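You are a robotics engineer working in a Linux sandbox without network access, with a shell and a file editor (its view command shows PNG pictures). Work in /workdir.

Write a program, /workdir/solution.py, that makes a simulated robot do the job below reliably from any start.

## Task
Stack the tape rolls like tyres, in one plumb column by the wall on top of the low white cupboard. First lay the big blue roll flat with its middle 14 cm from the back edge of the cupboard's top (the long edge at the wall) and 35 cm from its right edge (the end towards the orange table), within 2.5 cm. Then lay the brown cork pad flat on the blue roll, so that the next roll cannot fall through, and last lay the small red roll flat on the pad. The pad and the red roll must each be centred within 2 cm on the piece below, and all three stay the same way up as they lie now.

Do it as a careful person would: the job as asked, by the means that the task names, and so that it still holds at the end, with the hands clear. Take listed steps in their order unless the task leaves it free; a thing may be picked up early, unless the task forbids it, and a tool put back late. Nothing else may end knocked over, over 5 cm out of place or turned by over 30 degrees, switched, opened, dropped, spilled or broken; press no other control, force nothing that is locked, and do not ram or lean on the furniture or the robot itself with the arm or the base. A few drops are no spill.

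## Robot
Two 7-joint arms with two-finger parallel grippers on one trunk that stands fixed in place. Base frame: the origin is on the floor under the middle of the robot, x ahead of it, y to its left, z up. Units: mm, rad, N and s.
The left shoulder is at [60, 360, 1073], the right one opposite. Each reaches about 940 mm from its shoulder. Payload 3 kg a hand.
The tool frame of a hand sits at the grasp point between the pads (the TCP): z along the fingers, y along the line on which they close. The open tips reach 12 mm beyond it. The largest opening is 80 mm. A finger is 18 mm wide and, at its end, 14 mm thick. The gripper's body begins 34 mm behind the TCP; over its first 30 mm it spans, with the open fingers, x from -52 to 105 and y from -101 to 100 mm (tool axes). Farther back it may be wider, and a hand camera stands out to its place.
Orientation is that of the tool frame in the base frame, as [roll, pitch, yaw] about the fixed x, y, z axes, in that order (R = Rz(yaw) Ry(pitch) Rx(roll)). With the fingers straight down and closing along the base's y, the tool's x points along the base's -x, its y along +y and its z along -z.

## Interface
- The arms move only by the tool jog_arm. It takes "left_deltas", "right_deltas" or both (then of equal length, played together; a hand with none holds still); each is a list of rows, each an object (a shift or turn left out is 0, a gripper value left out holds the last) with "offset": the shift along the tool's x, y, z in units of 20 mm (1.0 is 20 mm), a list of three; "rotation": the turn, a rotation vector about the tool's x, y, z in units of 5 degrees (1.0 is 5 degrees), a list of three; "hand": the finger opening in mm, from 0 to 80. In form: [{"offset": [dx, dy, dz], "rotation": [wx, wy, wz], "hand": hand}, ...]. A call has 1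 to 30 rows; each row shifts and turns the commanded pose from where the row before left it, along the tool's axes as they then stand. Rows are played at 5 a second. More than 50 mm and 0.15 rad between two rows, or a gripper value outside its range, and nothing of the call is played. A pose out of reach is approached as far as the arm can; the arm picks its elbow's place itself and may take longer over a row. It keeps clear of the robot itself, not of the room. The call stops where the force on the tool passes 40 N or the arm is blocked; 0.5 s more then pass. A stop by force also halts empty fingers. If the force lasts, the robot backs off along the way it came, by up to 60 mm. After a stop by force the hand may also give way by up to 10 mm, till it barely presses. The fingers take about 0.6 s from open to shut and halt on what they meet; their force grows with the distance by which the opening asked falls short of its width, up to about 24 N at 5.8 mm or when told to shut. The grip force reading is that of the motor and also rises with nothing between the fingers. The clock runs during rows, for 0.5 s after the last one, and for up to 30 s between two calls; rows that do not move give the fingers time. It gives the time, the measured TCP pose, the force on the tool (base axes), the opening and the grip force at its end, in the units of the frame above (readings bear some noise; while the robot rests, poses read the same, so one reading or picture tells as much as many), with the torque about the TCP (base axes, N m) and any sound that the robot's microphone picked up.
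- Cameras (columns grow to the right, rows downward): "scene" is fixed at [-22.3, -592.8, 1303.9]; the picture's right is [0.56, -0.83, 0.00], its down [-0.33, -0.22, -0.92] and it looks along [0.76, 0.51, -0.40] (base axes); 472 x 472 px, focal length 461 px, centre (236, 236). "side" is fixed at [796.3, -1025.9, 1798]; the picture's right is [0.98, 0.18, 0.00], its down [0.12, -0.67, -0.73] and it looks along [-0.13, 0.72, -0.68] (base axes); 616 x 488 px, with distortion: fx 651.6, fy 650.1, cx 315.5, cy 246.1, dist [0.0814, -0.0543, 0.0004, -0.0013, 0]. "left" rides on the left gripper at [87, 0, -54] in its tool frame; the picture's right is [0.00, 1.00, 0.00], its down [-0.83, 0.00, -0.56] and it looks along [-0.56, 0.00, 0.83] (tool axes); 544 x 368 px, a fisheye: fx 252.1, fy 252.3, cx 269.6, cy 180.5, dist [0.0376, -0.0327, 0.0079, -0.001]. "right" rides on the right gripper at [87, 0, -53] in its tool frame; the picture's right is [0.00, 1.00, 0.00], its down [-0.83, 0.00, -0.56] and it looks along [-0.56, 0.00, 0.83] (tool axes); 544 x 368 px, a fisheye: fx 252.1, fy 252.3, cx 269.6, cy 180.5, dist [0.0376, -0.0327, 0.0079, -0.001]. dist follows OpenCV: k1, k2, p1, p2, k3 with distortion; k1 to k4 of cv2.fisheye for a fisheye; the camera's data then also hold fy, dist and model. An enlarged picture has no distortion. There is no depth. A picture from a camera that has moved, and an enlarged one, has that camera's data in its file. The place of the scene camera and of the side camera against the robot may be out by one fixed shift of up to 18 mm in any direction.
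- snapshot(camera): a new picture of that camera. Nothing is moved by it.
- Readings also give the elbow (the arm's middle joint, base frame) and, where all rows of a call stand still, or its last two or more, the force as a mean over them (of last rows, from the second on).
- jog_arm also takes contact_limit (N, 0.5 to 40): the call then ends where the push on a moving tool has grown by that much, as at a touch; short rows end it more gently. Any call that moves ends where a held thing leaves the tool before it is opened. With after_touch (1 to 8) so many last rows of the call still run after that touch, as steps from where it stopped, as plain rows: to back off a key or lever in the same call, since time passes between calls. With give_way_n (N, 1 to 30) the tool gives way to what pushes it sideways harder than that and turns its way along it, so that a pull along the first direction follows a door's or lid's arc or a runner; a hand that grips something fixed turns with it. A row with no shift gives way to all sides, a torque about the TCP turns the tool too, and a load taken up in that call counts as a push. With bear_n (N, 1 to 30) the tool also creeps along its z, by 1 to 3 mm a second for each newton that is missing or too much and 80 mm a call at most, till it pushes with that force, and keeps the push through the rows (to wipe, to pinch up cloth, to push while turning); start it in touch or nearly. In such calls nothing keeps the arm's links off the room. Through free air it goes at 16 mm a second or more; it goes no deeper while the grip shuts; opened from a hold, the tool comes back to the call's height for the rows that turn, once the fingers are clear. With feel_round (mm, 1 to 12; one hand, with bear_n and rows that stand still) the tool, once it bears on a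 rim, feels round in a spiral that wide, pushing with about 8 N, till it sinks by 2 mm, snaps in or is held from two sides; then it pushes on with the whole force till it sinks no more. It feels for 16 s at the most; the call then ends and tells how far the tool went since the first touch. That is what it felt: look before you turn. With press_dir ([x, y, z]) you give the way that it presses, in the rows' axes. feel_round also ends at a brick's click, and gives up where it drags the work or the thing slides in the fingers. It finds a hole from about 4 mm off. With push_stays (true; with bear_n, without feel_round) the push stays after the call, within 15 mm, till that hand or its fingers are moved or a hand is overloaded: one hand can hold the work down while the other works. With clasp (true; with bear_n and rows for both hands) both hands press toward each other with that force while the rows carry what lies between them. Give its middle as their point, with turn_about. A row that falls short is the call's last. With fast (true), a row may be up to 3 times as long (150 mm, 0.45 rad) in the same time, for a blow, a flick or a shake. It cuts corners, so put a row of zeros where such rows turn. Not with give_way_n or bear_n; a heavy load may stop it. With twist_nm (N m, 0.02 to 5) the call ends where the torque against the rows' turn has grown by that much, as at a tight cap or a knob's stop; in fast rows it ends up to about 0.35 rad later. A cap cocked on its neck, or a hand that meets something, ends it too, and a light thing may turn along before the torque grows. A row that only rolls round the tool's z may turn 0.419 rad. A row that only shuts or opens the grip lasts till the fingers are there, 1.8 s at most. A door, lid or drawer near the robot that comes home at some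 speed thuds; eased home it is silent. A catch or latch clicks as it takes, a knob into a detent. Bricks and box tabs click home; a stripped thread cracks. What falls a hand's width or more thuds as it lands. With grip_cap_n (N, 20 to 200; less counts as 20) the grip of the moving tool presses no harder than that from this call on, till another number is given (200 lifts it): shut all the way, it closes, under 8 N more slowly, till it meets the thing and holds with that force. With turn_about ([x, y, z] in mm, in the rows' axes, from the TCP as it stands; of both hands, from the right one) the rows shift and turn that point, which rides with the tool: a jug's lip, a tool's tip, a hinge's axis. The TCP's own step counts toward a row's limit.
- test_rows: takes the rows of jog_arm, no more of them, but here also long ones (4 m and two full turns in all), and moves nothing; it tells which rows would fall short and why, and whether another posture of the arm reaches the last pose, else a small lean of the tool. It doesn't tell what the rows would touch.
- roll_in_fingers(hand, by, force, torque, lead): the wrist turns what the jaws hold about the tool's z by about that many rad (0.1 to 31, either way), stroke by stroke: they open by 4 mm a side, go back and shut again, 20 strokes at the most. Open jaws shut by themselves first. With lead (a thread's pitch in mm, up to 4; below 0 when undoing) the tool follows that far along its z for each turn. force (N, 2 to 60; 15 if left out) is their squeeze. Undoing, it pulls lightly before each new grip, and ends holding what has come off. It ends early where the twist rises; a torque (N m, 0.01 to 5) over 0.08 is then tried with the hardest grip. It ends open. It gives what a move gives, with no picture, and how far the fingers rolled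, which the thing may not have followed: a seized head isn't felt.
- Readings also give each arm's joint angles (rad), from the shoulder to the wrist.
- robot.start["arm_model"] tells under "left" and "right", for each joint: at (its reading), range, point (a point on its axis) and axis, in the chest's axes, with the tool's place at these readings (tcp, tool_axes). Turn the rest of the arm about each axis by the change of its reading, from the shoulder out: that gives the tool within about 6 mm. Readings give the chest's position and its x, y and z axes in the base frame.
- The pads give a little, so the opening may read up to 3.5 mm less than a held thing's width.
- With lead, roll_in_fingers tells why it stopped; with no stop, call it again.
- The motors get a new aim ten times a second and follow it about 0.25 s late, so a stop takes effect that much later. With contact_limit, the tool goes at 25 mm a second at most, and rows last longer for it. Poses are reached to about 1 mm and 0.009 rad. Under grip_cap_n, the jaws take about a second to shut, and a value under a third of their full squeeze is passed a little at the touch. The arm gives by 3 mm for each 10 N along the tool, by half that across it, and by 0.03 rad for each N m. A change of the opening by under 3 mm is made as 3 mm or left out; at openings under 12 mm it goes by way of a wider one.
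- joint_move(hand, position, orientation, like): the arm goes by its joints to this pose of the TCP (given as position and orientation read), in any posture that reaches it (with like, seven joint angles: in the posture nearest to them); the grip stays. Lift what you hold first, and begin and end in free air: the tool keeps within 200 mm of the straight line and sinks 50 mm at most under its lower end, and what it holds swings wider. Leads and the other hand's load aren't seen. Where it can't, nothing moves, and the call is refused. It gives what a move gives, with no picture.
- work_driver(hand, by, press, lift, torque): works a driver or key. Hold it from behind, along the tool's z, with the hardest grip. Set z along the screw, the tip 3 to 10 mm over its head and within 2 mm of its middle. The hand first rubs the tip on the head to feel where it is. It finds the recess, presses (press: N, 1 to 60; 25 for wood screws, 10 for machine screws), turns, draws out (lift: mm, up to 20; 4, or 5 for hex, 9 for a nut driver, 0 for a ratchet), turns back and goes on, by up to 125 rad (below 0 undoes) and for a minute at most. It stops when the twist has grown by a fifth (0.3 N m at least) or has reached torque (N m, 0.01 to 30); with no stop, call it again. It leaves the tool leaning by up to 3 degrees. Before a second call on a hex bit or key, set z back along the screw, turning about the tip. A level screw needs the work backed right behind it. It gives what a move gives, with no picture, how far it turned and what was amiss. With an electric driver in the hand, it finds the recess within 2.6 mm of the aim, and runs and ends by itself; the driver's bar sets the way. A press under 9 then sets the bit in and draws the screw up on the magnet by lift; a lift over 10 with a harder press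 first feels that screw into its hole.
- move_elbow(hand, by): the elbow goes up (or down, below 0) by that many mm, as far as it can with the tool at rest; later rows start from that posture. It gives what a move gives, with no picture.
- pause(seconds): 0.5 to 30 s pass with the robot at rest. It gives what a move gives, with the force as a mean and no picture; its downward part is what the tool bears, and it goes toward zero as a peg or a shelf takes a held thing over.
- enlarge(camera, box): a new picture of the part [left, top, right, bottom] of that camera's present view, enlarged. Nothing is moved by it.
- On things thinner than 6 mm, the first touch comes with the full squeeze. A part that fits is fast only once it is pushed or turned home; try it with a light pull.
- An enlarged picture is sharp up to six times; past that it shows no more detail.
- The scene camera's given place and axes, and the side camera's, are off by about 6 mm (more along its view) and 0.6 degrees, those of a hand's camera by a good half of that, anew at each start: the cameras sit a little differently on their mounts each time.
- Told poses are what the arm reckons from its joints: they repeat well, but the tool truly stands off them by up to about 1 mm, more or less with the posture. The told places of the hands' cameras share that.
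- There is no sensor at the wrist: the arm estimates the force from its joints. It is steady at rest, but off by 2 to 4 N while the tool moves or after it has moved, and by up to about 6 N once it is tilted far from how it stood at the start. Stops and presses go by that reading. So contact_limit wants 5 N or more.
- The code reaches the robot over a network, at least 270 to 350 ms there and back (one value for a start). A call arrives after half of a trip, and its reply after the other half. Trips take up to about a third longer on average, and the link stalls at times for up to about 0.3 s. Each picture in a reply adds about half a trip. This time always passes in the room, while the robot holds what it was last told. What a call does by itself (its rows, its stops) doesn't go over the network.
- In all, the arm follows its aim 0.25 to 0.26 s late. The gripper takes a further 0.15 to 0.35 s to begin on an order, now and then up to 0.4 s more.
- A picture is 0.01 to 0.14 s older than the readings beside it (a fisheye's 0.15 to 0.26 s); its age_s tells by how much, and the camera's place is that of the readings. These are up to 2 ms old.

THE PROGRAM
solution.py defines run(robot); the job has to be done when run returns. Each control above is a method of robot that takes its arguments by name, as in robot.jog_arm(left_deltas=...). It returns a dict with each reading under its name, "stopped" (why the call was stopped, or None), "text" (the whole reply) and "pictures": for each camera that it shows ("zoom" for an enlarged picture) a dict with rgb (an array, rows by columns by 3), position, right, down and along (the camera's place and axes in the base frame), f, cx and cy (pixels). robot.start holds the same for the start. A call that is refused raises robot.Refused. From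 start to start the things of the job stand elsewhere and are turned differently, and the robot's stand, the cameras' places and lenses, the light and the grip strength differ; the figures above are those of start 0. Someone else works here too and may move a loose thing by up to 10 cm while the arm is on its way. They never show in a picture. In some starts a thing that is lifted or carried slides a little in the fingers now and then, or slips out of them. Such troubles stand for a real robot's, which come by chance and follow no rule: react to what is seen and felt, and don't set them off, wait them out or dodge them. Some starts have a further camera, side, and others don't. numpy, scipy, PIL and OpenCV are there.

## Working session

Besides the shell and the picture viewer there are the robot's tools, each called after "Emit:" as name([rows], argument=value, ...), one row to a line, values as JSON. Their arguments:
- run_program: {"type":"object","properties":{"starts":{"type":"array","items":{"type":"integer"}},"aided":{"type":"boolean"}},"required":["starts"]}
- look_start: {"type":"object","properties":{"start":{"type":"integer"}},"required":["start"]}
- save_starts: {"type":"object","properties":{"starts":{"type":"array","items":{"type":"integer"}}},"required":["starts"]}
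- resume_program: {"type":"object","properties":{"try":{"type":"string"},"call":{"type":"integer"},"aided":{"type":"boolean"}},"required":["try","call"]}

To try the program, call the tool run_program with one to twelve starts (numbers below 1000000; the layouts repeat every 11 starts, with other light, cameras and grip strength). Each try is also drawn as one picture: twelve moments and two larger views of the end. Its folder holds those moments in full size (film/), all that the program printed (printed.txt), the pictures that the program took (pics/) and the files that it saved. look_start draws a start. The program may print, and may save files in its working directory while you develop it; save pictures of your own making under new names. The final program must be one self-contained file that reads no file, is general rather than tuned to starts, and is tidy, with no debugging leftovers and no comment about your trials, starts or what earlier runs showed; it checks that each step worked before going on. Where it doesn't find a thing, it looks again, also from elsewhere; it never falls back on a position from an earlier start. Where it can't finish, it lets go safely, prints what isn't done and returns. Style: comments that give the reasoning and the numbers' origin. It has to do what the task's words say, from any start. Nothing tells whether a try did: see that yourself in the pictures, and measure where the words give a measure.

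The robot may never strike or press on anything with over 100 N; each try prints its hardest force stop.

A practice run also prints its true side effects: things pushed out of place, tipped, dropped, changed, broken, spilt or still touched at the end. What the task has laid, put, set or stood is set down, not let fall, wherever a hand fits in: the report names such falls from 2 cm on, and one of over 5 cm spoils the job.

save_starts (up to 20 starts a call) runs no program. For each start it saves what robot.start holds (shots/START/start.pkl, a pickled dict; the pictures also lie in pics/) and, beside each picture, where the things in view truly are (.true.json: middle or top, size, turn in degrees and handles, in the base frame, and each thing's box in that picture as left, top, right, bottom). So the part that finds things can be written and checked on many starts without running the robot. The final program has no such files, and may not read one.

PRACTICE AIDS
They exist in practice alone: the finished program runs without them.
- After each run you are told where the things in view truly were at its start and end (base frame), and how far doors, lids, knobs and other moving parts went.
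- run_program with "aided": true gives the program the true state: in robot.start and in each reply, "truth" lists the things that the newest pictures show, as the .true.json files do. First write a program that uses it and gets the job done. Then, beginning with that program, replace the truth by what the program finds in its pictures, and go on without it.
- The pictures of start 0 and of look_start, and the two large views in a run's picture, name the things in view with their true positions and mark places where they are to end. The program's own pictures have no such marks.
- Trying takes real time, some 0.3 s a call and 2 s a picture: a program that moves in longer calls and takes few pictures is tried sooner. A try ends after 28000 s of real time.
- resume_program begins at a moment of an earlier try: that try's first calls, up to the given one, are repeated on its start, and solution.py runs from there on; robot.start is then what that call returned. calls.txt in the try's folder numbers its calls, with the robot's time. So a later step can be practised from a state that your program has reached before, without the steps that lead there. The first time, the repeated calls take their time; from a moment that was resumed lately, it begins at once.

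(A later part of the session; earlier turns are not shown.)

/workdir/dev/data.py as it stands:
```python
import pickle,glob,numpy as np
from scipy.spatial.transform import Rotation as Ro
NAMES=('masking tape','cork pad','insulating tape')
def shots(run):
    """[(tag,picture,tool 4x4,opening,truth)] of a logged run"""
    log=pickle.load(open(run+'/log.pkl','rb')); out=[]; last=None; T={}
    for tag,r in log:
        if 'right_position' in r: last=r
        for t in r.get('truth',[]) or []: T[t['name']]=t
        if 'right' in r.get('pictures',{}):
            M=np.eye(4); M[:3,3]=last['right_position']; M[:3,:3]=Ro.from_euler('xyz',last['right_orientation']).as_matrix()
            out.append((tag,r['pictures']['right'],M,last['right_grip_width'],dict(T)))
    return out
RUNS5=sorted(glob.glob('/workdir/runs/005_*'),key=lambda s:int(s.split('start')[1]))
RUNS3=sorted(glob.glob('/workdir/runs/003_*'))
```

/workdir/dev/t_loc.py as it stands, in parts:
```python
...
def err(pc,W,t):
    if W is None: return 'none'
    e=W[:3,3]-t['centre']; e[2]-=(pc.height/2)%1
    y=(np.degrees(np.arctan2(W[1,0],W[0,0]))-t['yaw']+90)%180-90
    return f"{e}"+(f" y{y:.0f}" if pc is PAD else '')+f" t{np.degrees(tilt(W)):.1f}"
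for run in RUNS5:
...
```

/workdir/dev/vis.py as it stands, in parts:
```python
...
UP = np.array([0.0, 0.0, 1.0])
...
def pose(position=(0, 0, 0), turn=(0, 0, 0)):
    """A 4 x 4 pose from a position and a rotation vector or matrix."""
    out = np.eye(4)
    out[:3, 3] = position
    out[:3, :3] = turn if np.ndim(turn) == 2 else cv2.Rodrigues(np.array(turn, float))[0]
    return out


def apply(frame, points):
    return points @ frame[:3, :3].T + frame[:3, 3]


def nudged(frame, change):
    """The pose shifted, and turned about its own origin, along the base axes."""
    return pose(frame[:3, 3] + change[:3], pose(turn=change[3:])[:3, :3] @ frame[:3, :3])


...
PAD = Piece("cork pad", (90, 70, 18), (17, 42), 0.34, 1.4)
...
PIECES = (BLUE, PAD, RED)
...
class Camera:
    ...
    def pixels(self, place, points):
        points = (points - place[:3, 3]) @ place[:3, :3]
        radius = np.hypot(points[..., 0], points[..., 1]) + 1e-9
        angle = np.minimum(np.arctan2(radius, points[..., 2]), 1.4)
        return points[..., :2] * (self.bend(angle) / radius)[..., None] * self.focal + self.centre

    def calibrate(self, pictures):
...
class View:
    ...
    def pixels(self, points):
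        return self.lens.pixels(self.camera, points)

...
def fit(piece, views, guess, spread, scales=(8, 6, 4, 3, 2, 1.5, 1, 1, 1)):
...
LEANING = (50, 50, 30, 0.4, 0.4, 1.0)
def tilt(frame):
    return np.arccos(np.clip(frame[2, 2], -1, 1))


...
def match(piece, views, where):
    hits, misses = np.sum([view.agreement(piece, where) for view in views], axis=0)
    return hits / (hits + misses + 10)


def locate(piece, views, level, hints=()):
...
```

View /workdir/dev/m.png

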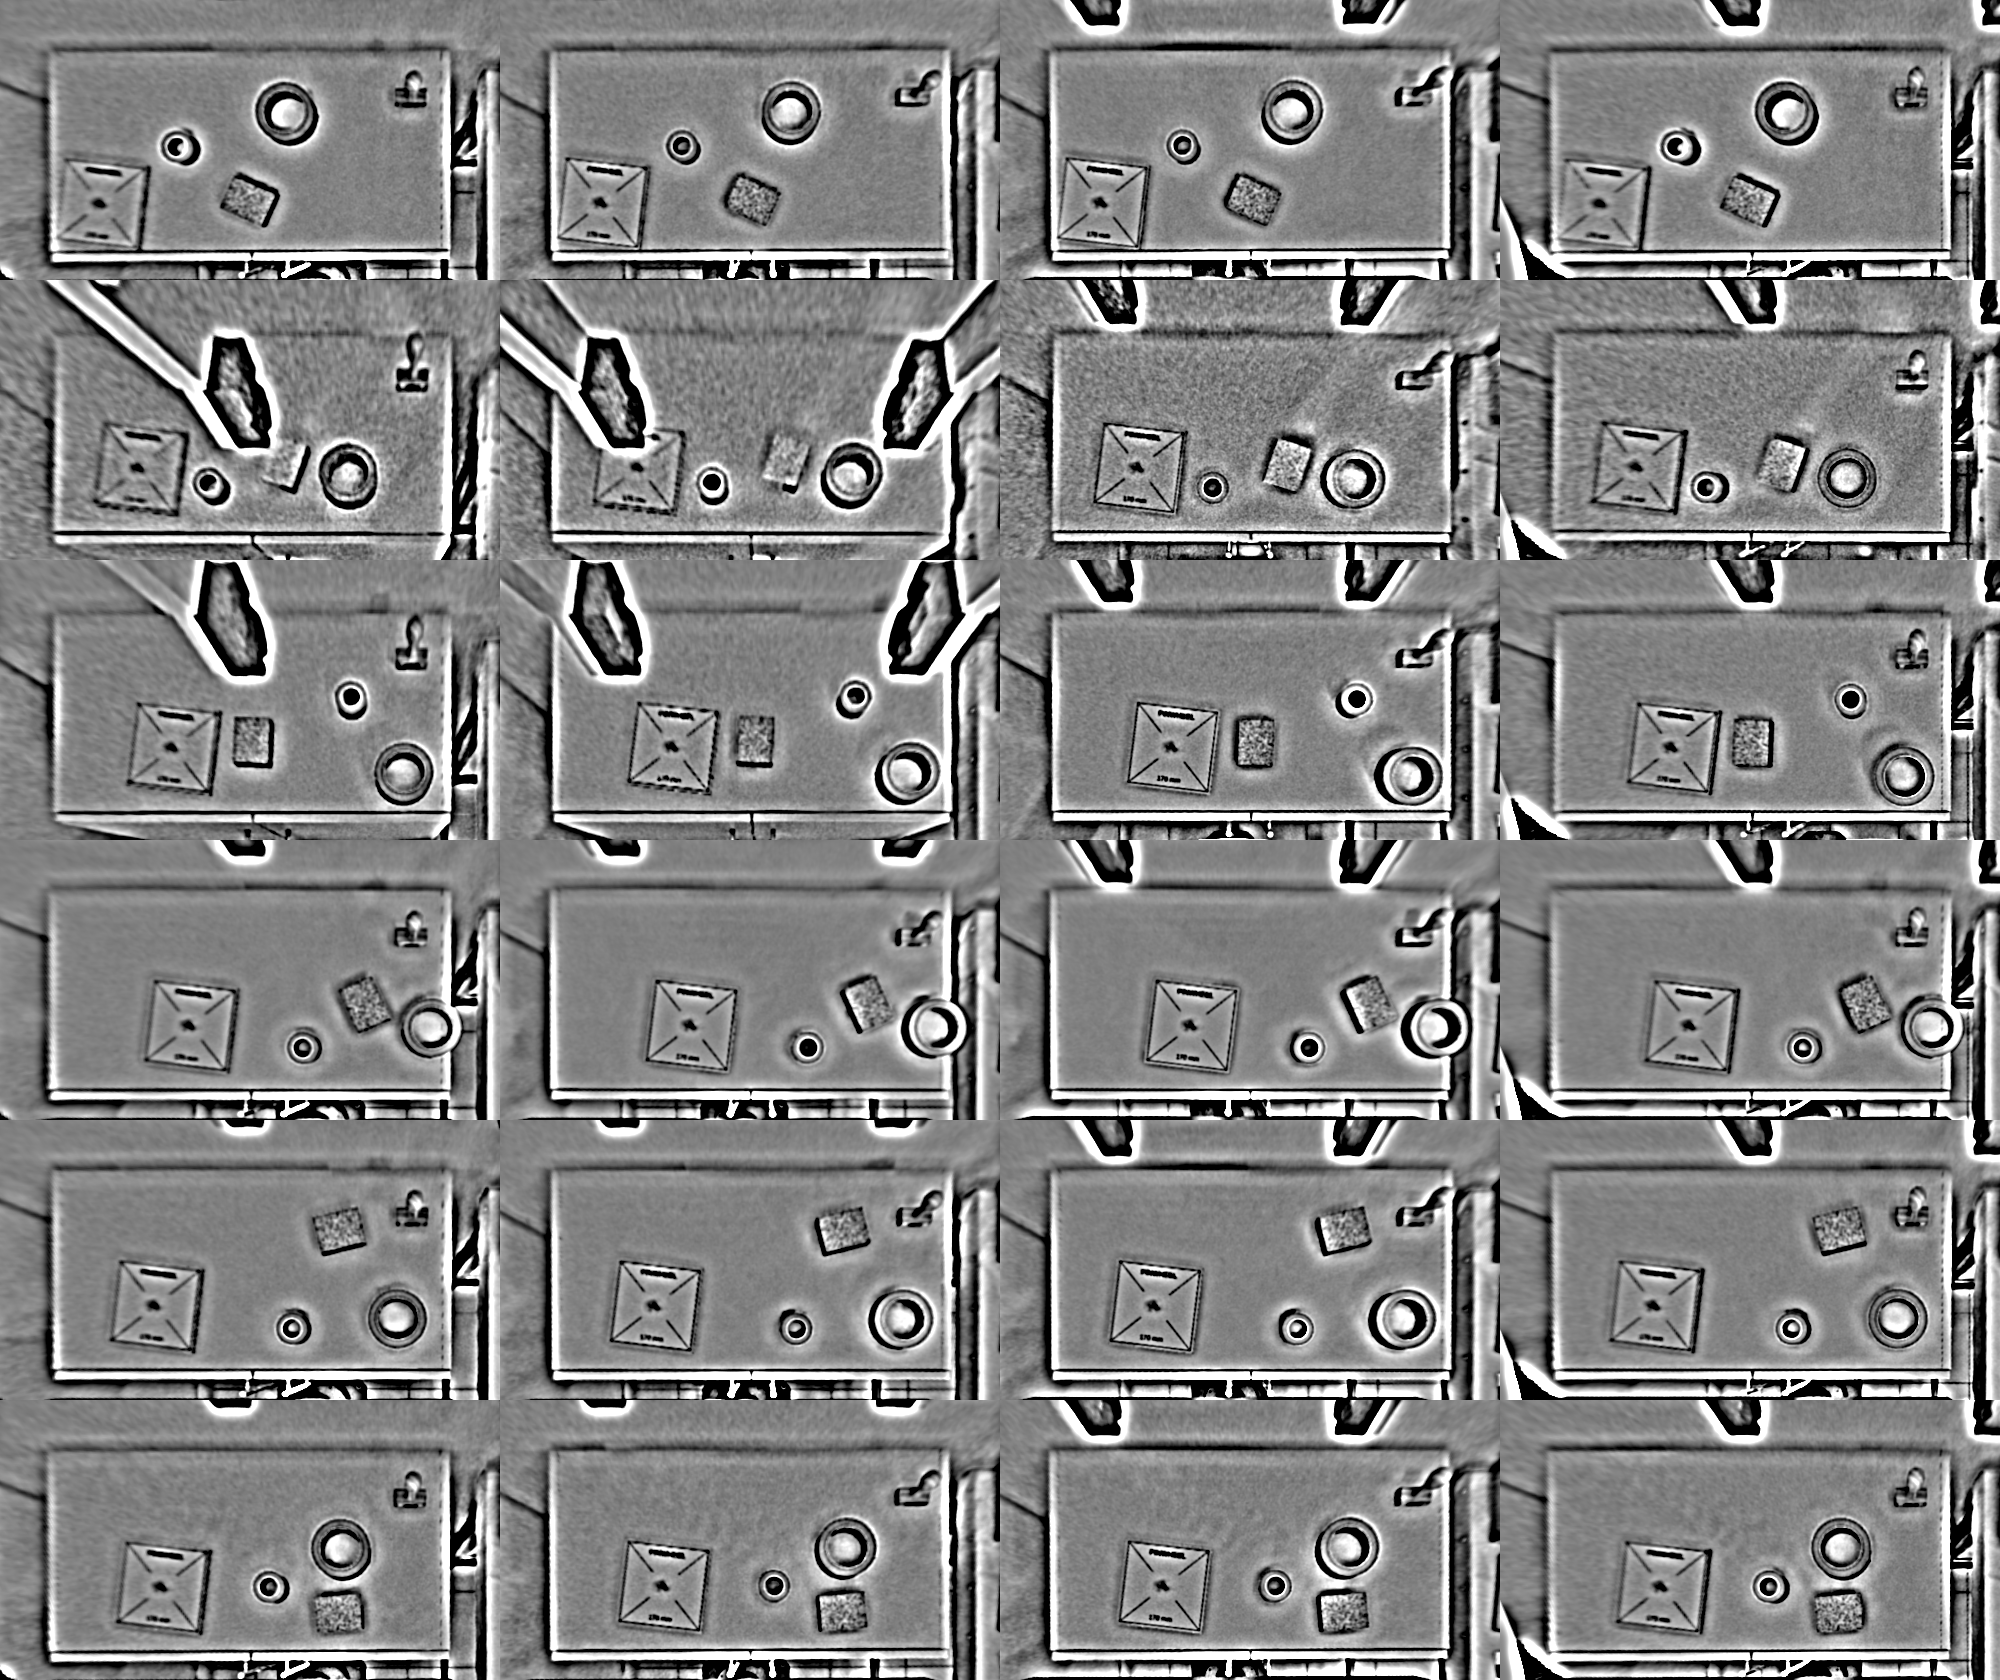

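```bash
cd /workdir && cat >> dev/vis.py <<'EOF'


def sample(view, image, points):
    """The image's values where the view shows these points; NaN where it doesn't."""
    spots = view.pixels(points).astype(np.float32)
    image = np.where(view.clear, image, np.nan).astype(np.float32)
    return cv2.remap(image, spots[..., 0], spots[..., 1], cv2.INTER_LINEAR, borderValue=np.nan)


def plane(frame, xs, ys):
    return apply(frame, np.dstack([*np.meshgrid(xs, ys, indexing="ij"), np.zeros((len(xs), len(ys)))]))


STEP = 2.0
DEBUG = []


def line_strength(views, frame, out, span):
    """How sharply the brightness changes across each line x = out of the frame, over the span of y."""
    points = plane(frame, out, np.arange(*span, 2 * STEP))
    strengths = []
    for view in views:
        image = cv2.blur(sample(view, np.log(view.value + 0.02), points), (5, 1))
        slope = np.ma.masked_invalid(ndimage.gaussian_filter1d(image, 1.2, axis=0, order=1, truncate=3))
        strength = np.abs(np.ma.median(slope, axis=1))
        strengths.append(np.ma.masked_where(slope.count(1) < 0.4 * slope.shape[1], strength))
    return np.ma.median(np.ma.array(strengths), axis=0).filled(0)


def find_edge(views, frame, span):
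    out = np.arange(0, 760, STEP)
    strength = line_strength(views, frame, out, span)
    DEBUG.append(strength)
    sharp = strength - ndimage.median_filter(strength, 21)
    found = np.flatnonzero(sharp > 0.005)
    if not len(found):
        return None
    peak = found[0] + np.argmax(strength[found[0]:found[0] + 15])
    return out[peak]
EOF
cat > dev/t_top.py <<'EOF'
import sys,time; sys.path.insert(0,'dev')
from data import *
from vis import *
import vis
np.set_printoptions(precision=1,suppress=True,linewidth=220,sign=' ')
H=70; canvas=np.full((H*15,380*4+40,3),255,np.uint8)
sel=eval(sys.argv[1])
for i,run in enumerate(RUNS5):
    S=shots(run); cam=Camera(S[0][1],S[0][2]); ok=cam.calibrate([s[1] for s in S[:3]])
    V=[View(cam,s[1],s[3]) for s in S[:5]]; T=S[4][4]; top=np.array(T['cupboard top']['top'])
    mid=np.mean([T[n]['centre'] for n in NAMES],0); mid[2]=800
    vis.DEBUG.clear(); res=[]; t0=time.time()
    for k in range(4):
        F=pose(mid,k*np.pi/2*UP); d=find_edge([V[j] for j in sel],F,(-150,150) if k%2==0 else (-70,150) if k==3 else (-150,70))
        res.append(np.nan if d is None else (apply(F,np.array([d,0,0]))-top)[k%2])
        s=vis.DEBUG[-1]; x0=k*390
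        cv2.line(canvas,(x0,H*(i+1)-11),(x0+380,H*(i+1)-11),(200,200,255))
        cv2.polylines(canvas,[np.c_[x0+np.arange(len(s)),H*(i+1)-1-np.minimum(s*2000,H-2)].astype(np.int32)],False,(0,0,0))
        tr=int((np.abs((top-mid)[k%2]+[198,400,-202,-400][k]))/2); cv2.line(canvas,(x0+tr,H*i),(x0+tr,H*i+10),(0,160,0),2)
    print(run[-7:],np.array(res),time.time()-t0)
cv2.imwrite('dev/m.png',canvas[:H*12])
EOF
python dev/t_top.py '(1,2)'; python dev/t_top.py '(3,4)'
```

```text
_start5 [   nan  400.  -219.7  -34. ] 0.020529747009277344
start22 [ -51.3   94.7 -203.3 -239.3] 0.01920795440673828
start23 [   nan  401.7 -221.7 -400.3] 0.020554542541503906
start24 [   nan  -47.  -206.7 -403. ] 0.020761966705322266
start25 [ 199.    27.3 -219.  -340.7] 0.019712448120117188
start26 [  -8.7   88.3 -100.7 -329.7] 0.020081520080566406
start27 [ 196.3  402.  -219.7 -118. ] 0.020041227340698242
start28 [   nan  400.  -225.3 -328. ] 0.01992511749267578
start29 [ 193.3  398.7 -118.7 -161.3] 0.01869988441467285
start30 [ 123.7   96.  -218.3 -404. ] 0.019470691680908203
start31 [ 195.7   53.7 -220.3 -398.3] 0.02028203010559082
start32 [   nan -131.7  -90.7 -229.7] 0.020377397537231445
_start5 [ 198.3  400.  -219.7 -120. ] 0.01922154426574707
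start22 [ 200.7  144.7 -131.3 -401.3] 0.019339561462402344
start23 [ 216.3   67.7 -219.7 -400.3] 0.0191805362701416
start24 [ 213.3  -47.  -220.7 -401. ] 0.020524263381958008
start25 [   nan   39.3 -219.  -398.7] 0.019474029541015625
start26 [ -10.7  102.3 -100.7 -327.7] 0.01941227912902832
start27 [ 198.3  402.  -219.7 -120. ] 0.021530628204345703
start28 [ 190.7  140.  -223.3 -328. ] 0.018571853637695312
start29 [ 213.3  398.7 -118.7 -163.3] 0.019782066345214844
start30 [ 125.7   96.  -134.3 -402. ] 0.02014780044555664
start31 [ 197.7   55.7 -218.3 -400.3] 0.01835775375366211
start32 [ 199.3 -131.7 -218.7 -143.7] 0.01820683479309082
```

View /workdir/dev/m.png

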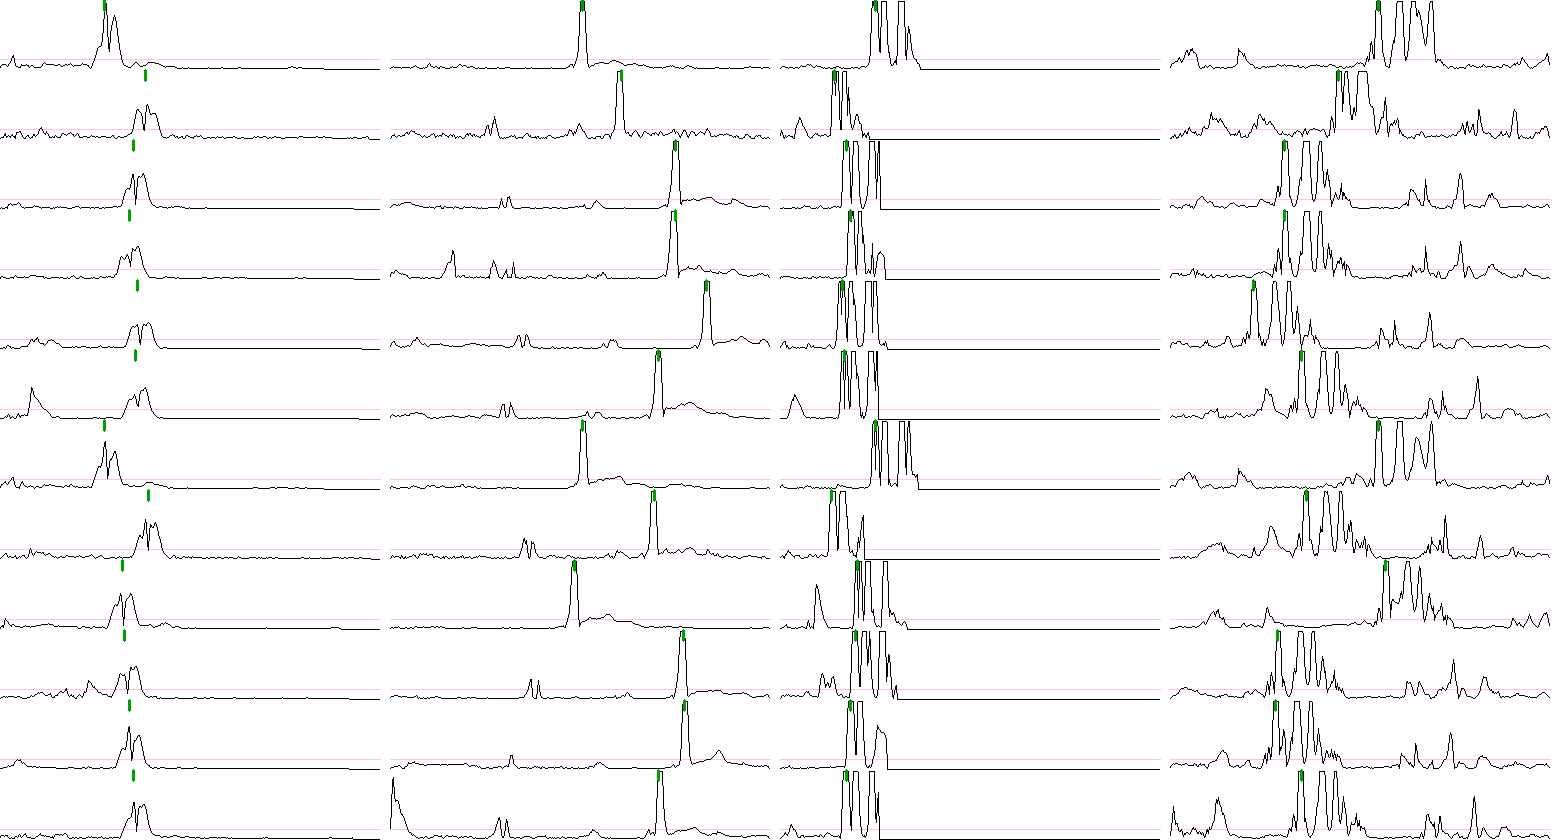

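```bash
cd /workdir && python - <<'EOF'
s=open('dev/vis.py').read()
a=s.index('STEP = 2.0')
s=s[:a]+'''STEP = 2.0
DEBUG = []


def line_profile(views, frame, span, blur, order, share):
    """For lines x = 0, STEP, ... of the frame: the derivative of log brightness across the line that at
    least this share of the span of y shows with one sign."""
    points = plane(frame, np.arange(0, 900, STEP), np.arange(*span, 2 * STEP))
    profiles = []
    for view in views:
        image = cv2.blur(sample(view, np.log(view.value + 0.02), points), (5, 1))
        image = ndimage.gaussian_filter1d(image, blur / STEP, axis=0, order=order, truncate=4) / STEP ** order
        profile = np.full(len(image), np.nan)
        seen = np.isfinite(image).mean(1) > 0.5
        if seen.any():
            low, high = np.nanquantile(image[seen], (1 - share, share), axis=1)
            profile[seen] = np.maximum(low, 0) + np.minimum(high, 0)
        profiles.append(profile)
    return np.ma.median(np.ma.masked_invalid(profiles), axis=0).filled(0)


def sharp_edge(views, frame, span):
    strength = np.abs(line_profile(views, frame, span, 2.5, 1, 0.72))
    DEBUG.append(strength)
    found = np.flatnonzero(strength > 0.006)
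    return STEP * (found[0] + np.argmax(strength[found[0]:found[0] + 5])) if len(found) else np.nan


def dark_line(views, frame, span):
    depth = line_profile(views, frame, span, 6.0, 2, 0.5) * 36
    DEBUG.append(depth*0.3)
    return STEP * np.argmax(depth) if depth.max() > 0.01 else np.nan
'''
open('dev/vis.py','w').write(s)
EOF
cat > dev/t_top.py <<'EOF'
import sys,time; sys.path.insert(0,'dev')
from data import *
from vis import *
import vis
np.set_printoptions(precision=1,suppress=True,linewidth=220,sign=' ')
H=70; canvas=np.full((H*15,380*4+40,3),255,np.uint8)
sel=eval(sys.argv[1])
for i,run in enumerate(RUNS5):
    S=shots(run); cam=Camera(S[0][1],S[0][2]); ok=cam.calibrate([s[1] for s in S[:3]])
    V=[View(cam,s[1],s[3]) for s in S[:5]]; T=S[4][4]; top=np.array(T['cupboard top']['top'])
    mid=np.mean([T[n]['centre'] for n in NAMES],0); mid[2]=800
    vis.DEBUG.clear(); t0=time.time(); W=[V[j] for j in sel]
    front=mid[0]-sharp_edge(W,pose(mid,np.pi*UP),(-200,120))
    o=np.array([front,mid[1],800])
    left=mid[1]+sharp_edge(W,pose(o,np.pi/2*UP),(-330,-10))
    right=mid[1]-sharp_edge(W,pose(o,-np.pi/2*UP),(10,330))
    back=front+200+dark_line(W,pose([front+200,0,800]),(right+20,left-20))
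    for k,s in enumerate(vis.DEBUG):
        x0=k*390; s=s[:380]
        cv2.line(canvas,(x0,H*(i+1)-25),(x0+380,H*(i+1)-25),(200,200,255))
        cv2.polylines(canvas,[np.c_[x0+np.arange(len(s)),H*(i+1)-1-np.clip(s*4000,0,H-2)].astype(np.int32)],False,(0,0,0))
    print(run[-7:],np.array([front-top[0],left-top[1],right-top[1],back-top[0]]),round(vis.DEBUG[-1].max()/.3,3),round(time.time()-t0,2))
cv2.imwrite(sys.argv[2],canvas[:H*12])
EOF
python dev/t_top.py '(1,2)' dev/m.png; python dev/t_top.py '(3,4)' dev/m2.png;  python dev/t_top.py '(1,2,3,4)' dev/m3.png; python -c "
import cv2,numpy as np
cv2.imwrite('dev/m.png',np.vstack([cv2.imread('dev/m.png'),cv2.imread('dev/m3.png')]))"
```

```text
_start5 [-197.7  400.  -400.   204.3] 0.032 0.1
start22 [-201.3  392.7 -403.3  196.7] 0.014 0.09
start23 [-199.7  401.7 -400.3  200.3] 0.034 0.1
start24 [-200.7  395.  -403.   199.3] 0.021 0.1
start25 [-197.   401.3 -398.7  205. ] 0.033 0.1
start26 [-196.7  398.3 -399.7  201.3] 0.027 0.1
start27 [-199.7  402.  -400.   202.3] 0.03 0.1
start28 [-201.3  400.  -400.   194.7] 0.027 0.09
start29 [-200.7  398.7 -401.3  199.3] 0.04 0.1
start30 [-196.3  398.  -402.   205.7] 0.033 0.09
start31 [-198.3  401.7 -400.3  201.7] 0.031 0.1
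start32 [-196.7  402.3 -397.7  203.3] 0.03 0.1
_start5 [-197.7  400.  -400.   204.3] 0.053 0.1
start22 [-199.3  394.7 -401.3  194.7] 0.033 0.09
start23 [-197.7  401.7 -400.3  202.3] 0.04 0.09
start24 [-198.7  395.  -387.   197.3] 0.03 0.09
start25 [-197.   401.3 -398.7  207. ] 0.035 0.09
start26 [-196.7  398.3 -401.7  203.3] 0.04 0.09
start27 [-197.7  402.  -400.   202.3] 0.036 0.09
start28 [-201.3  398.  -398.   196.7] 0.043 0.09
start29 [-198.7  398.7 -401.3  199.3] 0.038 0.09
start30 [-196.3  398.  -402.   205.7] 0.045 0.1
start31 [-198.3  401.7 -400.3  203.7] 0.041 0.09
start32 [-196.7  402.3 -397.7  205.3] 0.051 0.09
_start5 [-197.7  400.  -400.   204.3] 0.038 0.19
start22 [-201.3  394.7 -401.3  194.7] 0.033 0.18
start23 [-199.7  401.7 -400.3  200.3] 0.037 0.19
start24 [-198.7  395.  -395.   197.3] 0.029 0.19
start25 [-197.   401.3 -398.7  205. ] 0.034 0.18
start26 [-196.7  398.3 -399.7  203.3] 0.034 0.2
start27 [-197.7  402.  -400.   200.3] 0.031 0.19
start28 [-201.3  400.  -400.   194.7] 0.033 0.18
start29 [-200.7  398.7 -401.3  199.3] 0.04 0.18
start30 [-196.3  398.  -402.   205.7] 0.037 0.2
start31 [-198.3  401.7 -400.3  201.7] 0.035 0.2
start32 [-196.7  402.3 -397.7  203.3] 0.035 0.19
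```

View /workdir/dev/m.png

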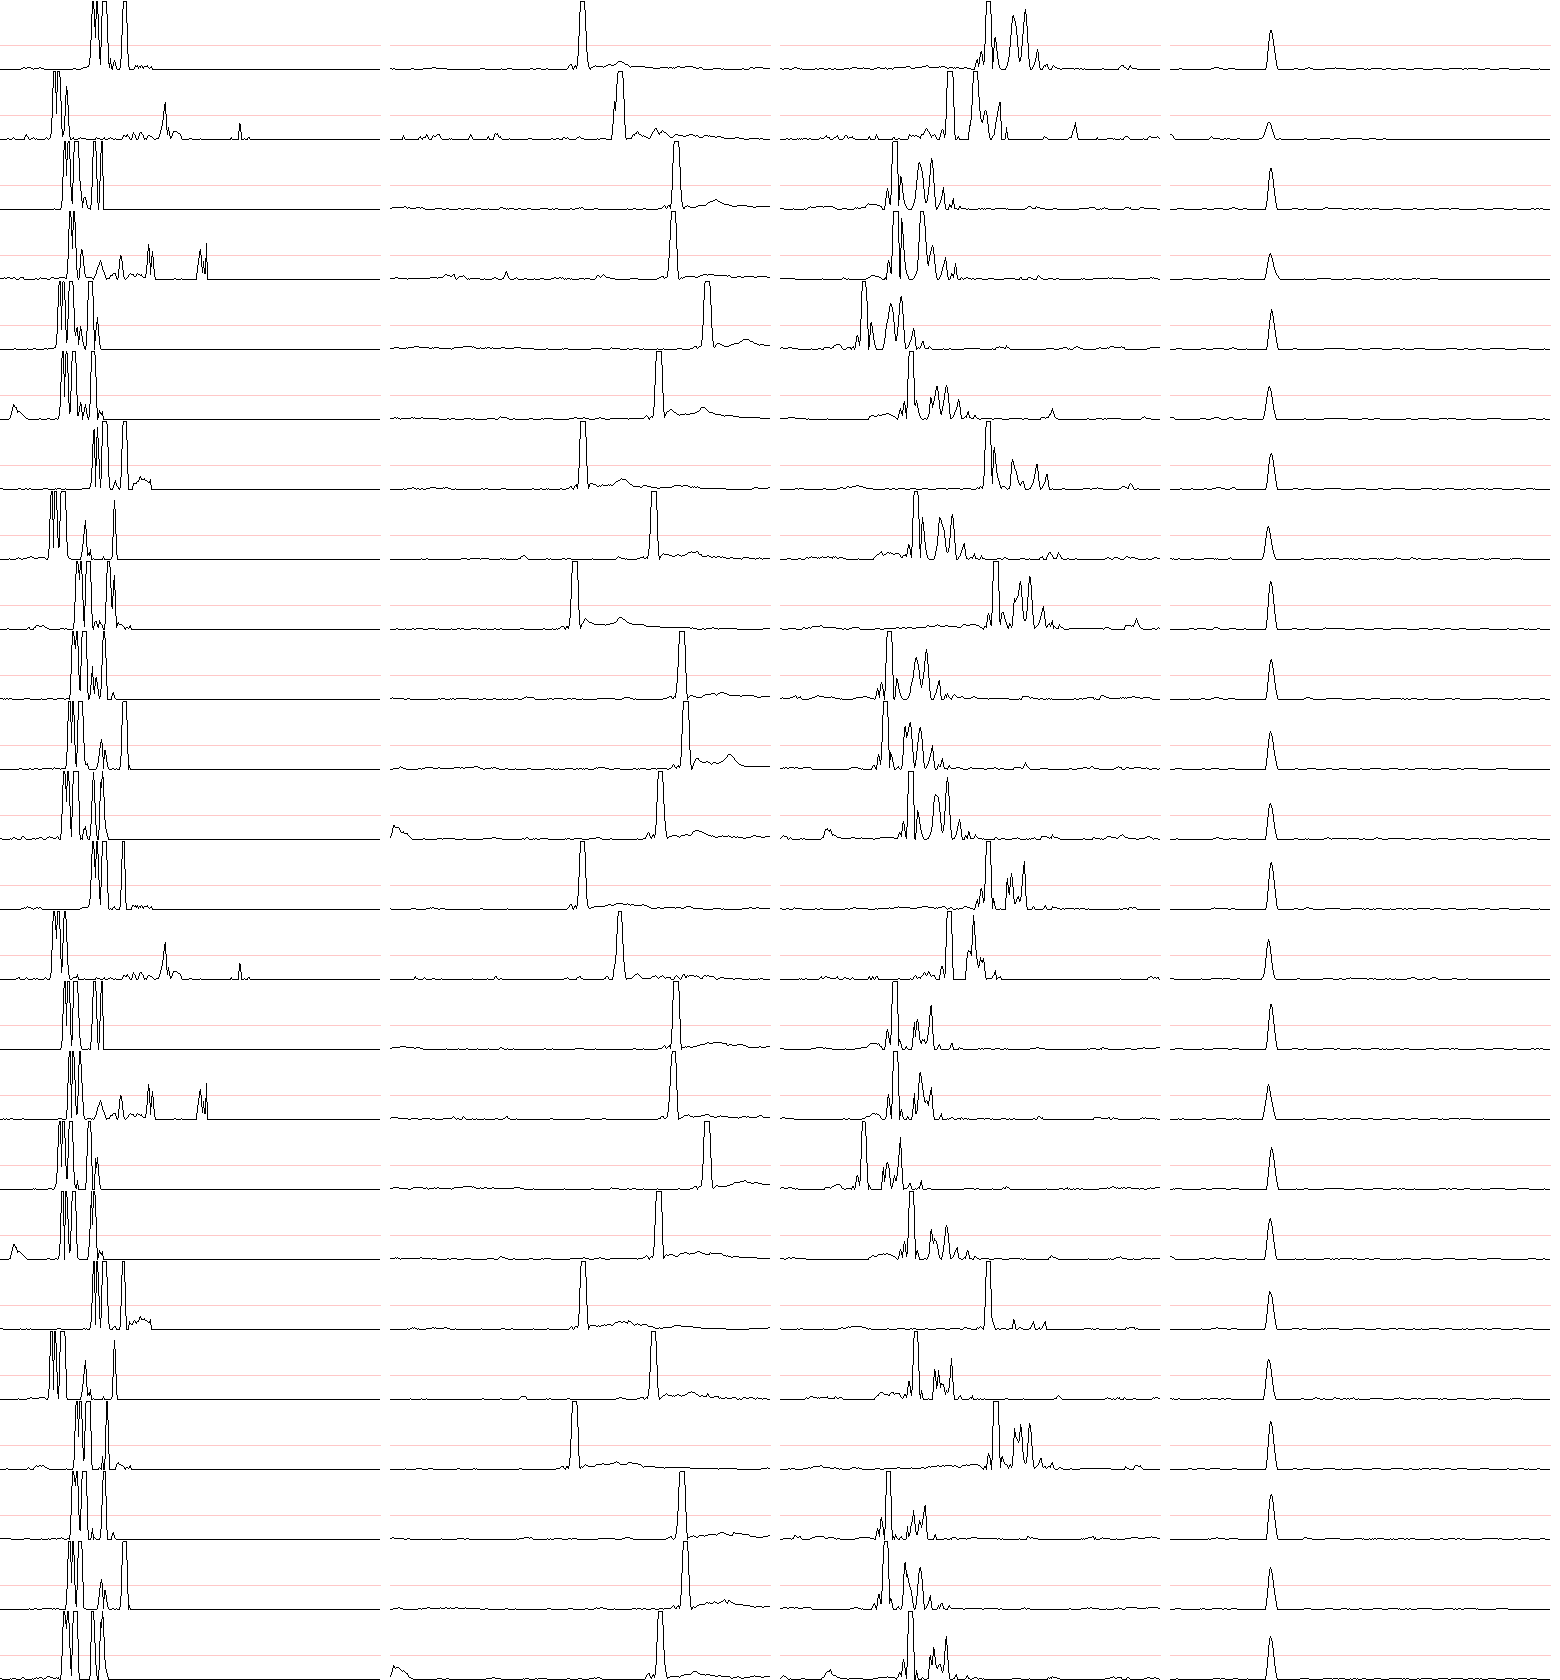

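```bash
cd /workdir && cat > dev/t_held.py <<'EOF'
import sys,time; sys.path.insert(0,'dev')
from data import *
from vis import *
np.set_printoptions(precision=1,suppress=True,linewidth=220,sign=' ')
rng=np.random.default_rng(1)
def err(pc,W,t):
    if W is None: return 'none'
    e=W[:3,3]-t['centre']
    y=(np.degrees(np.arctan2(W[1,0],W[0,0]))-t['yaw']+90)%180-90
    return f"{e}"+(f" y{y:.0f}" if pc is PAD else '')+f" t{np.degrees(tilt(W)):.1f}/{t['tilt']}"
for run in RUNS3:
    S=shots(run); cam=Camera(S[0][1],S[0][2]); ok=cam.calibrate([s[1] for s in S[:3]]); print(run,ok)
    for k,(tag,p,M,w,T) in enumerate(S):
        if tag.split()[0] in('gripped','carried','at'):
            n=tag.split(' ',1)[1]; i=NAMES.index(n); v=View(cam,p,w); line=tag[:14].ljust(15)+f'{w:5.1f} '
            for j in (i,i-1) if tag.startswith('carr') and i else (i,):
                pc=PIECES[j]; t=T[NAMES[j]]
                g=nudged(pose(t['centre'],np.radians(t['yaw'])*UP),np.r_[rng.normal(0,4,3),0,0,rng.normal(0,.05)])
                W=fit(pc,[v],g,LEANING if j==i else (20,20,2,1e-4,1e-4,.2),(30,20,12,8,5,3,2,1.5,1,1)); line+=f' | {err(pc,W,t)} m{match(pc,[v],W):.2f}'
            print(line)
    V=[View(cam,s[1],s[3]) for s in S[-2:]]; T=S[-1][4]; print([s[0] for s in S[-2:]])
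    for n,pc in zip(NAMES,PIECES):
        W,m,tr=locate(pc,V,800+pc.height/2); print('  end',n,T[n]['centre'],err(pc,W,T[n]),np.array(tr)*100,np.degrees(tilt(fit(pc,V,W,LEANING))).round(1))
EOF
python dev/t_held.py
```

```text
/workdir/runs/003_start0 True
at masking tap  50.0  | [ 0.   0.5 -0.7] t0.4/0 m1.00
gripped maskin  18.7  | [ 0.2  0.7 -1.5] t0.3/0 m1.00
carried maskin  18.7  | [-0.5  0.2 -0.5] t0.4/0 m1.00
at cork pad     79.6  | [-0.8  0.7 -0.3] y1 t0.6/0 m1.00
gripped cork p  69.5  | [-1.1  1.  -0.4] y0 t0.4/0 m1.00
carried cork p  69.5  | [-0.9  1.4 -0.5] y1 t0.4/0 m1.00 | [-0.1  1.   0.4] t0.0/0 m0.97
at insulating   79.9  | [-0.1  0.6 -0.3] t0.5/0 m0.99
gripped insula  61.6  | [-0.9  0.6 -1.2] t0.4/0 m0.99
carried insula   0.0  | [-2.1 -6.6  0.7] t0.0/0 m0.00 | [-0.2  1.3 -0.4] y1 t0.0/0 m1.00
at insulating   79.9  | [-0.2  0.3 -0.6] t0.4/0 m0.99
gripped insula  61.6  | [-0.3  0.4 -0.6] t0.4/0 m0.99
carried insula  61.6  | [-0.8  0.9  0.1] t0.1/0 m1.00 | [ 0.9 -0.  -4.7] y1 t0.0/0 m0.86
['survey', 'survey']
  end masking tape [808.0, -111.0, 812.0] [-155.4 -522.     4.5] t0.0/0 [ 44.4  33.8  41.1  32.3  20.2  17.4] 9.6
  end cork pad [806.0, -112.0, 834.0] [ 2.9  6.6 -7.9] y2 t0.0/0 [ 11.1  56.5  79.4  39.8   8.3  72.6  41.7] 2.4
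  end insulating tape [805.0, -111.0, 852.0] [ 5.5  0.9 -9. ] t0.0/0 [ 64.   84.8] 1.3
/workdir/runs/003_start1 True
at masking tap  50.0  | [ 0.   0.2 -0.6] t0.8/0 m0.99
gripped maskin  16.0  | [-0.   0.2 -1.7] t0.9/0 m0.99
carried maskin   0.0  | [-0.5  0.1  0.2] t0.4/0 m1.00
at masking tap  50.0  | [ 0.5  0.1  0.2] t0.5/0 m1.00
gripped maskin  32.8  | [ 0.1 -0.2 -0. ] t0.5/0 m1.00
carried maskin  50.4  | [ 3.1  0.8 -6.5] t0.0/0 m0.00
at cork pad     80.0  | [-1.2  0.3 -0.6] y-0 t0.8/0 m1.00
gripped cork p  69.6  | [-1.2  0.3 -0.6] y-0 t0.8/0 m1.00
carried cork p  69.6  | [-1.1 -0.4 -0.6] y-1 t0.8/0 m0.98 | [-4.5 -8.5 -3.8] t0.0/0 m0.98
at insulating   80.0  | [ 0.5 -0.2 -0.3] t0.1/0 m0.98
gripped insula  61.2  | [ 0.9  0.4 -0.5] t0.3/0 m0.98
carried insula  61.2  | [ 0.4 -0.4 -1. ] t0.2/0 m1.00 | [ 0.7 -0.  -0.7] y-1 t0.0/0 m0.81
['survey', 'survey']
  end masking tape [353.0, -270.0, 812.0] [-2.1 -1.8  0.4] t0.0/0 [ 45.3  98.6  41.9] 1.0
  end cork pad [506.0, -110.0, 809.0] [-0.4 -1.8 -2.4] y-0 t0.0/0 [ 73.   88.5  40.2  62.3  44.6] 4.8
  end insulating tape [506.0, -111.0, 827.0] [-0.3 -1.9 -1.3] t0.0/0 [ 96.5  16. ] 2.1
/workdir/runs/003_start10 True
at masking tap  49.9  | [ 0.3 -0.3  0.7] t0.3/0 m1.00
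gripped maskin  17.8  | [ 0.4 -0.1 -0.5] t0.5/0 m1.00
carried maskin  17.8  | [-0.   0.8 -0.3] t0.5/0 m1.00
at cork pad     79.9  | [-1.2 -0.2 -0.2] y-0 t0.2/0 m1.00
gripped cork p  69.5  | [-1.3 -0.7 -0.5] y0 t0.2/0 m1.00
carried cork p   0.0  | [ 3.3  9.1  4.1] y-2 t1.6/0 m0.98 | [-0.9  0.  -0.1] t0.0/0 m1.00
at cork pad     80.1  | [-2.  -0.8  0.5] y-0 t1.3/0 m0.99
gripped cork p   0.0  | [-1.7 -1.6 -2. ] y0 t1.4/0 m1.00
carried cork p   0.0  | [ 1.   1.9  1.2] y0 t0.6/0 m0.99 | [-0.  -1.7 -7. ] t0.0/0 m0.88
at cork pad     79.6  | [-2.3 -0.7  1. ] y-0 t1.4/0 m0.99
gripped cork p   0.0  | [-1.9 -1.1 -0.6] y-0 t0.4/0 m1.00
carried cork p   0.0  | [ 0.9  1.8  1.1] y0 t0.6/0 m0.99 | [-0.  -0.4 -2.7] t0.0/0 m0.99
at cork pad     79.9  | [-3.2  0.8  5.5] y1 t5.3/0 m0.96
gripped cork p   0.0  | [-2.3 -0.8  0.9] y-0 t1.5/0 m0.99
carried cork p   0.0  | [ 0.8  1.6  1. ] y0 t0.7/0 m0.99 | [-0.4  0.1 -0.1] t0.0/0 m0.99
at insulating   80.1  | [ -0.6 -10.2   1.9] t4.8/0 m0.36
gripped insula   0.0  | [-0.4  0.3  1.4] t1.0/0 m0.99
carried insula   0.0  | [  7.7   8.5 -12.3] t1.5/0 m0.30 | [-2.7 -0.1 -5.1] y5 t0.0/0 m0.00
at insulating   80.1  | [-0.4  0.3  1.7] t0.8/0 m0.99
gripped insula   0.0  | [-0.4  0.2  1.6] t0.7/0 m0.99
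carried insula   0.0  | [ 1.1  0.2  6.8] t1.7/0 m0.94 | [-1.2  3.  -1.3] y-0 t0.0/0 m0.00
at insulating   79.9  | [-0.3  0.2  1.3] t1.3/0 m0.99
gripped insula   0.0  | [-0.2  0.2  1.2] t1.4/0 m0.99
carried insula   0.0  | [ 0.9  1.   7.7] t3.6/0 m0.95 | [-5.6  3.1 -2.8] y-3 t0.0/0 m0.00
at insulating   80.1  | [-0.3  0.3  1.2] t1.1/0 m0.99
gripped insula   0.0  | [-0.6  0.2  1.5] t1.1/0 m0.99
carried insula   0.0  | [ 0.8  1.2  8. ] t2.4/0 m0.95 | [ 1.  -3.   2.7] y-1 t0.0/0 m0.00
['survey', 'survey']
  end masking tape [507.0, -110.0, 812.0] [ 1.   1.8  1.1] t0.0/0 [ 44.3  97.7  43.1] 1.2
  end cork pad [322.0, -240.0, 809.0] [ 0.8  0.8 -1.8] y-0 t0.0/0 [ 98.4  37.   18.7  47.8  42. ] 3.0
  end insulating tape [372.0, -107.0, 809.0] [ 0.5  1.1  1.7] t0.0/0 [ 33.7  95.5] 3.2
```

```bash
cd /workdir && cat > dev/t_stack.py <<'EOF'
import sys,time; sys.path.insert(0,'dev')
from data import *
from vis import *
S=shots(RUNS3[0]); cam=Camera(S[0][1],S[0][2]); ok=cam.calibrate([s[1] for s in S[:3]])
ims=[]
for s in S[-3:]:
    v=View(cam,s[1],s[3]); u=v.pixels(np.array([806,-111,835.])).astype(int); r=45 if s[0]=='survey' else 90
    im=s[1]['rgb'][u[1]-r:u[1]+r,u[0]-r:u[0]+r]; im=cv2.resize(im,(540,540),interpolation=cv2.INTER_NEAREST); o=im.copy()
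    for pc,c in zip(PIECES,((0,255,255),(255,255,0),(255,0,255))):
        m=cv2.resize(v.masks[pc][u[1]-r:u[1]+r,u[0]-r:u[0]+r].astype(np.uint8),(540,540),interpolation=cv2.INTER_NEAREST)>0
        o[m&~ndimage.binary_erosion(m,iterations=2)]=c
    ims.append(o[...,::-1])
cv2.imwrite('dev/m.png',np.hstack(ims))
EOF
python dev/t_stack.py
```

```text
(no output)
```

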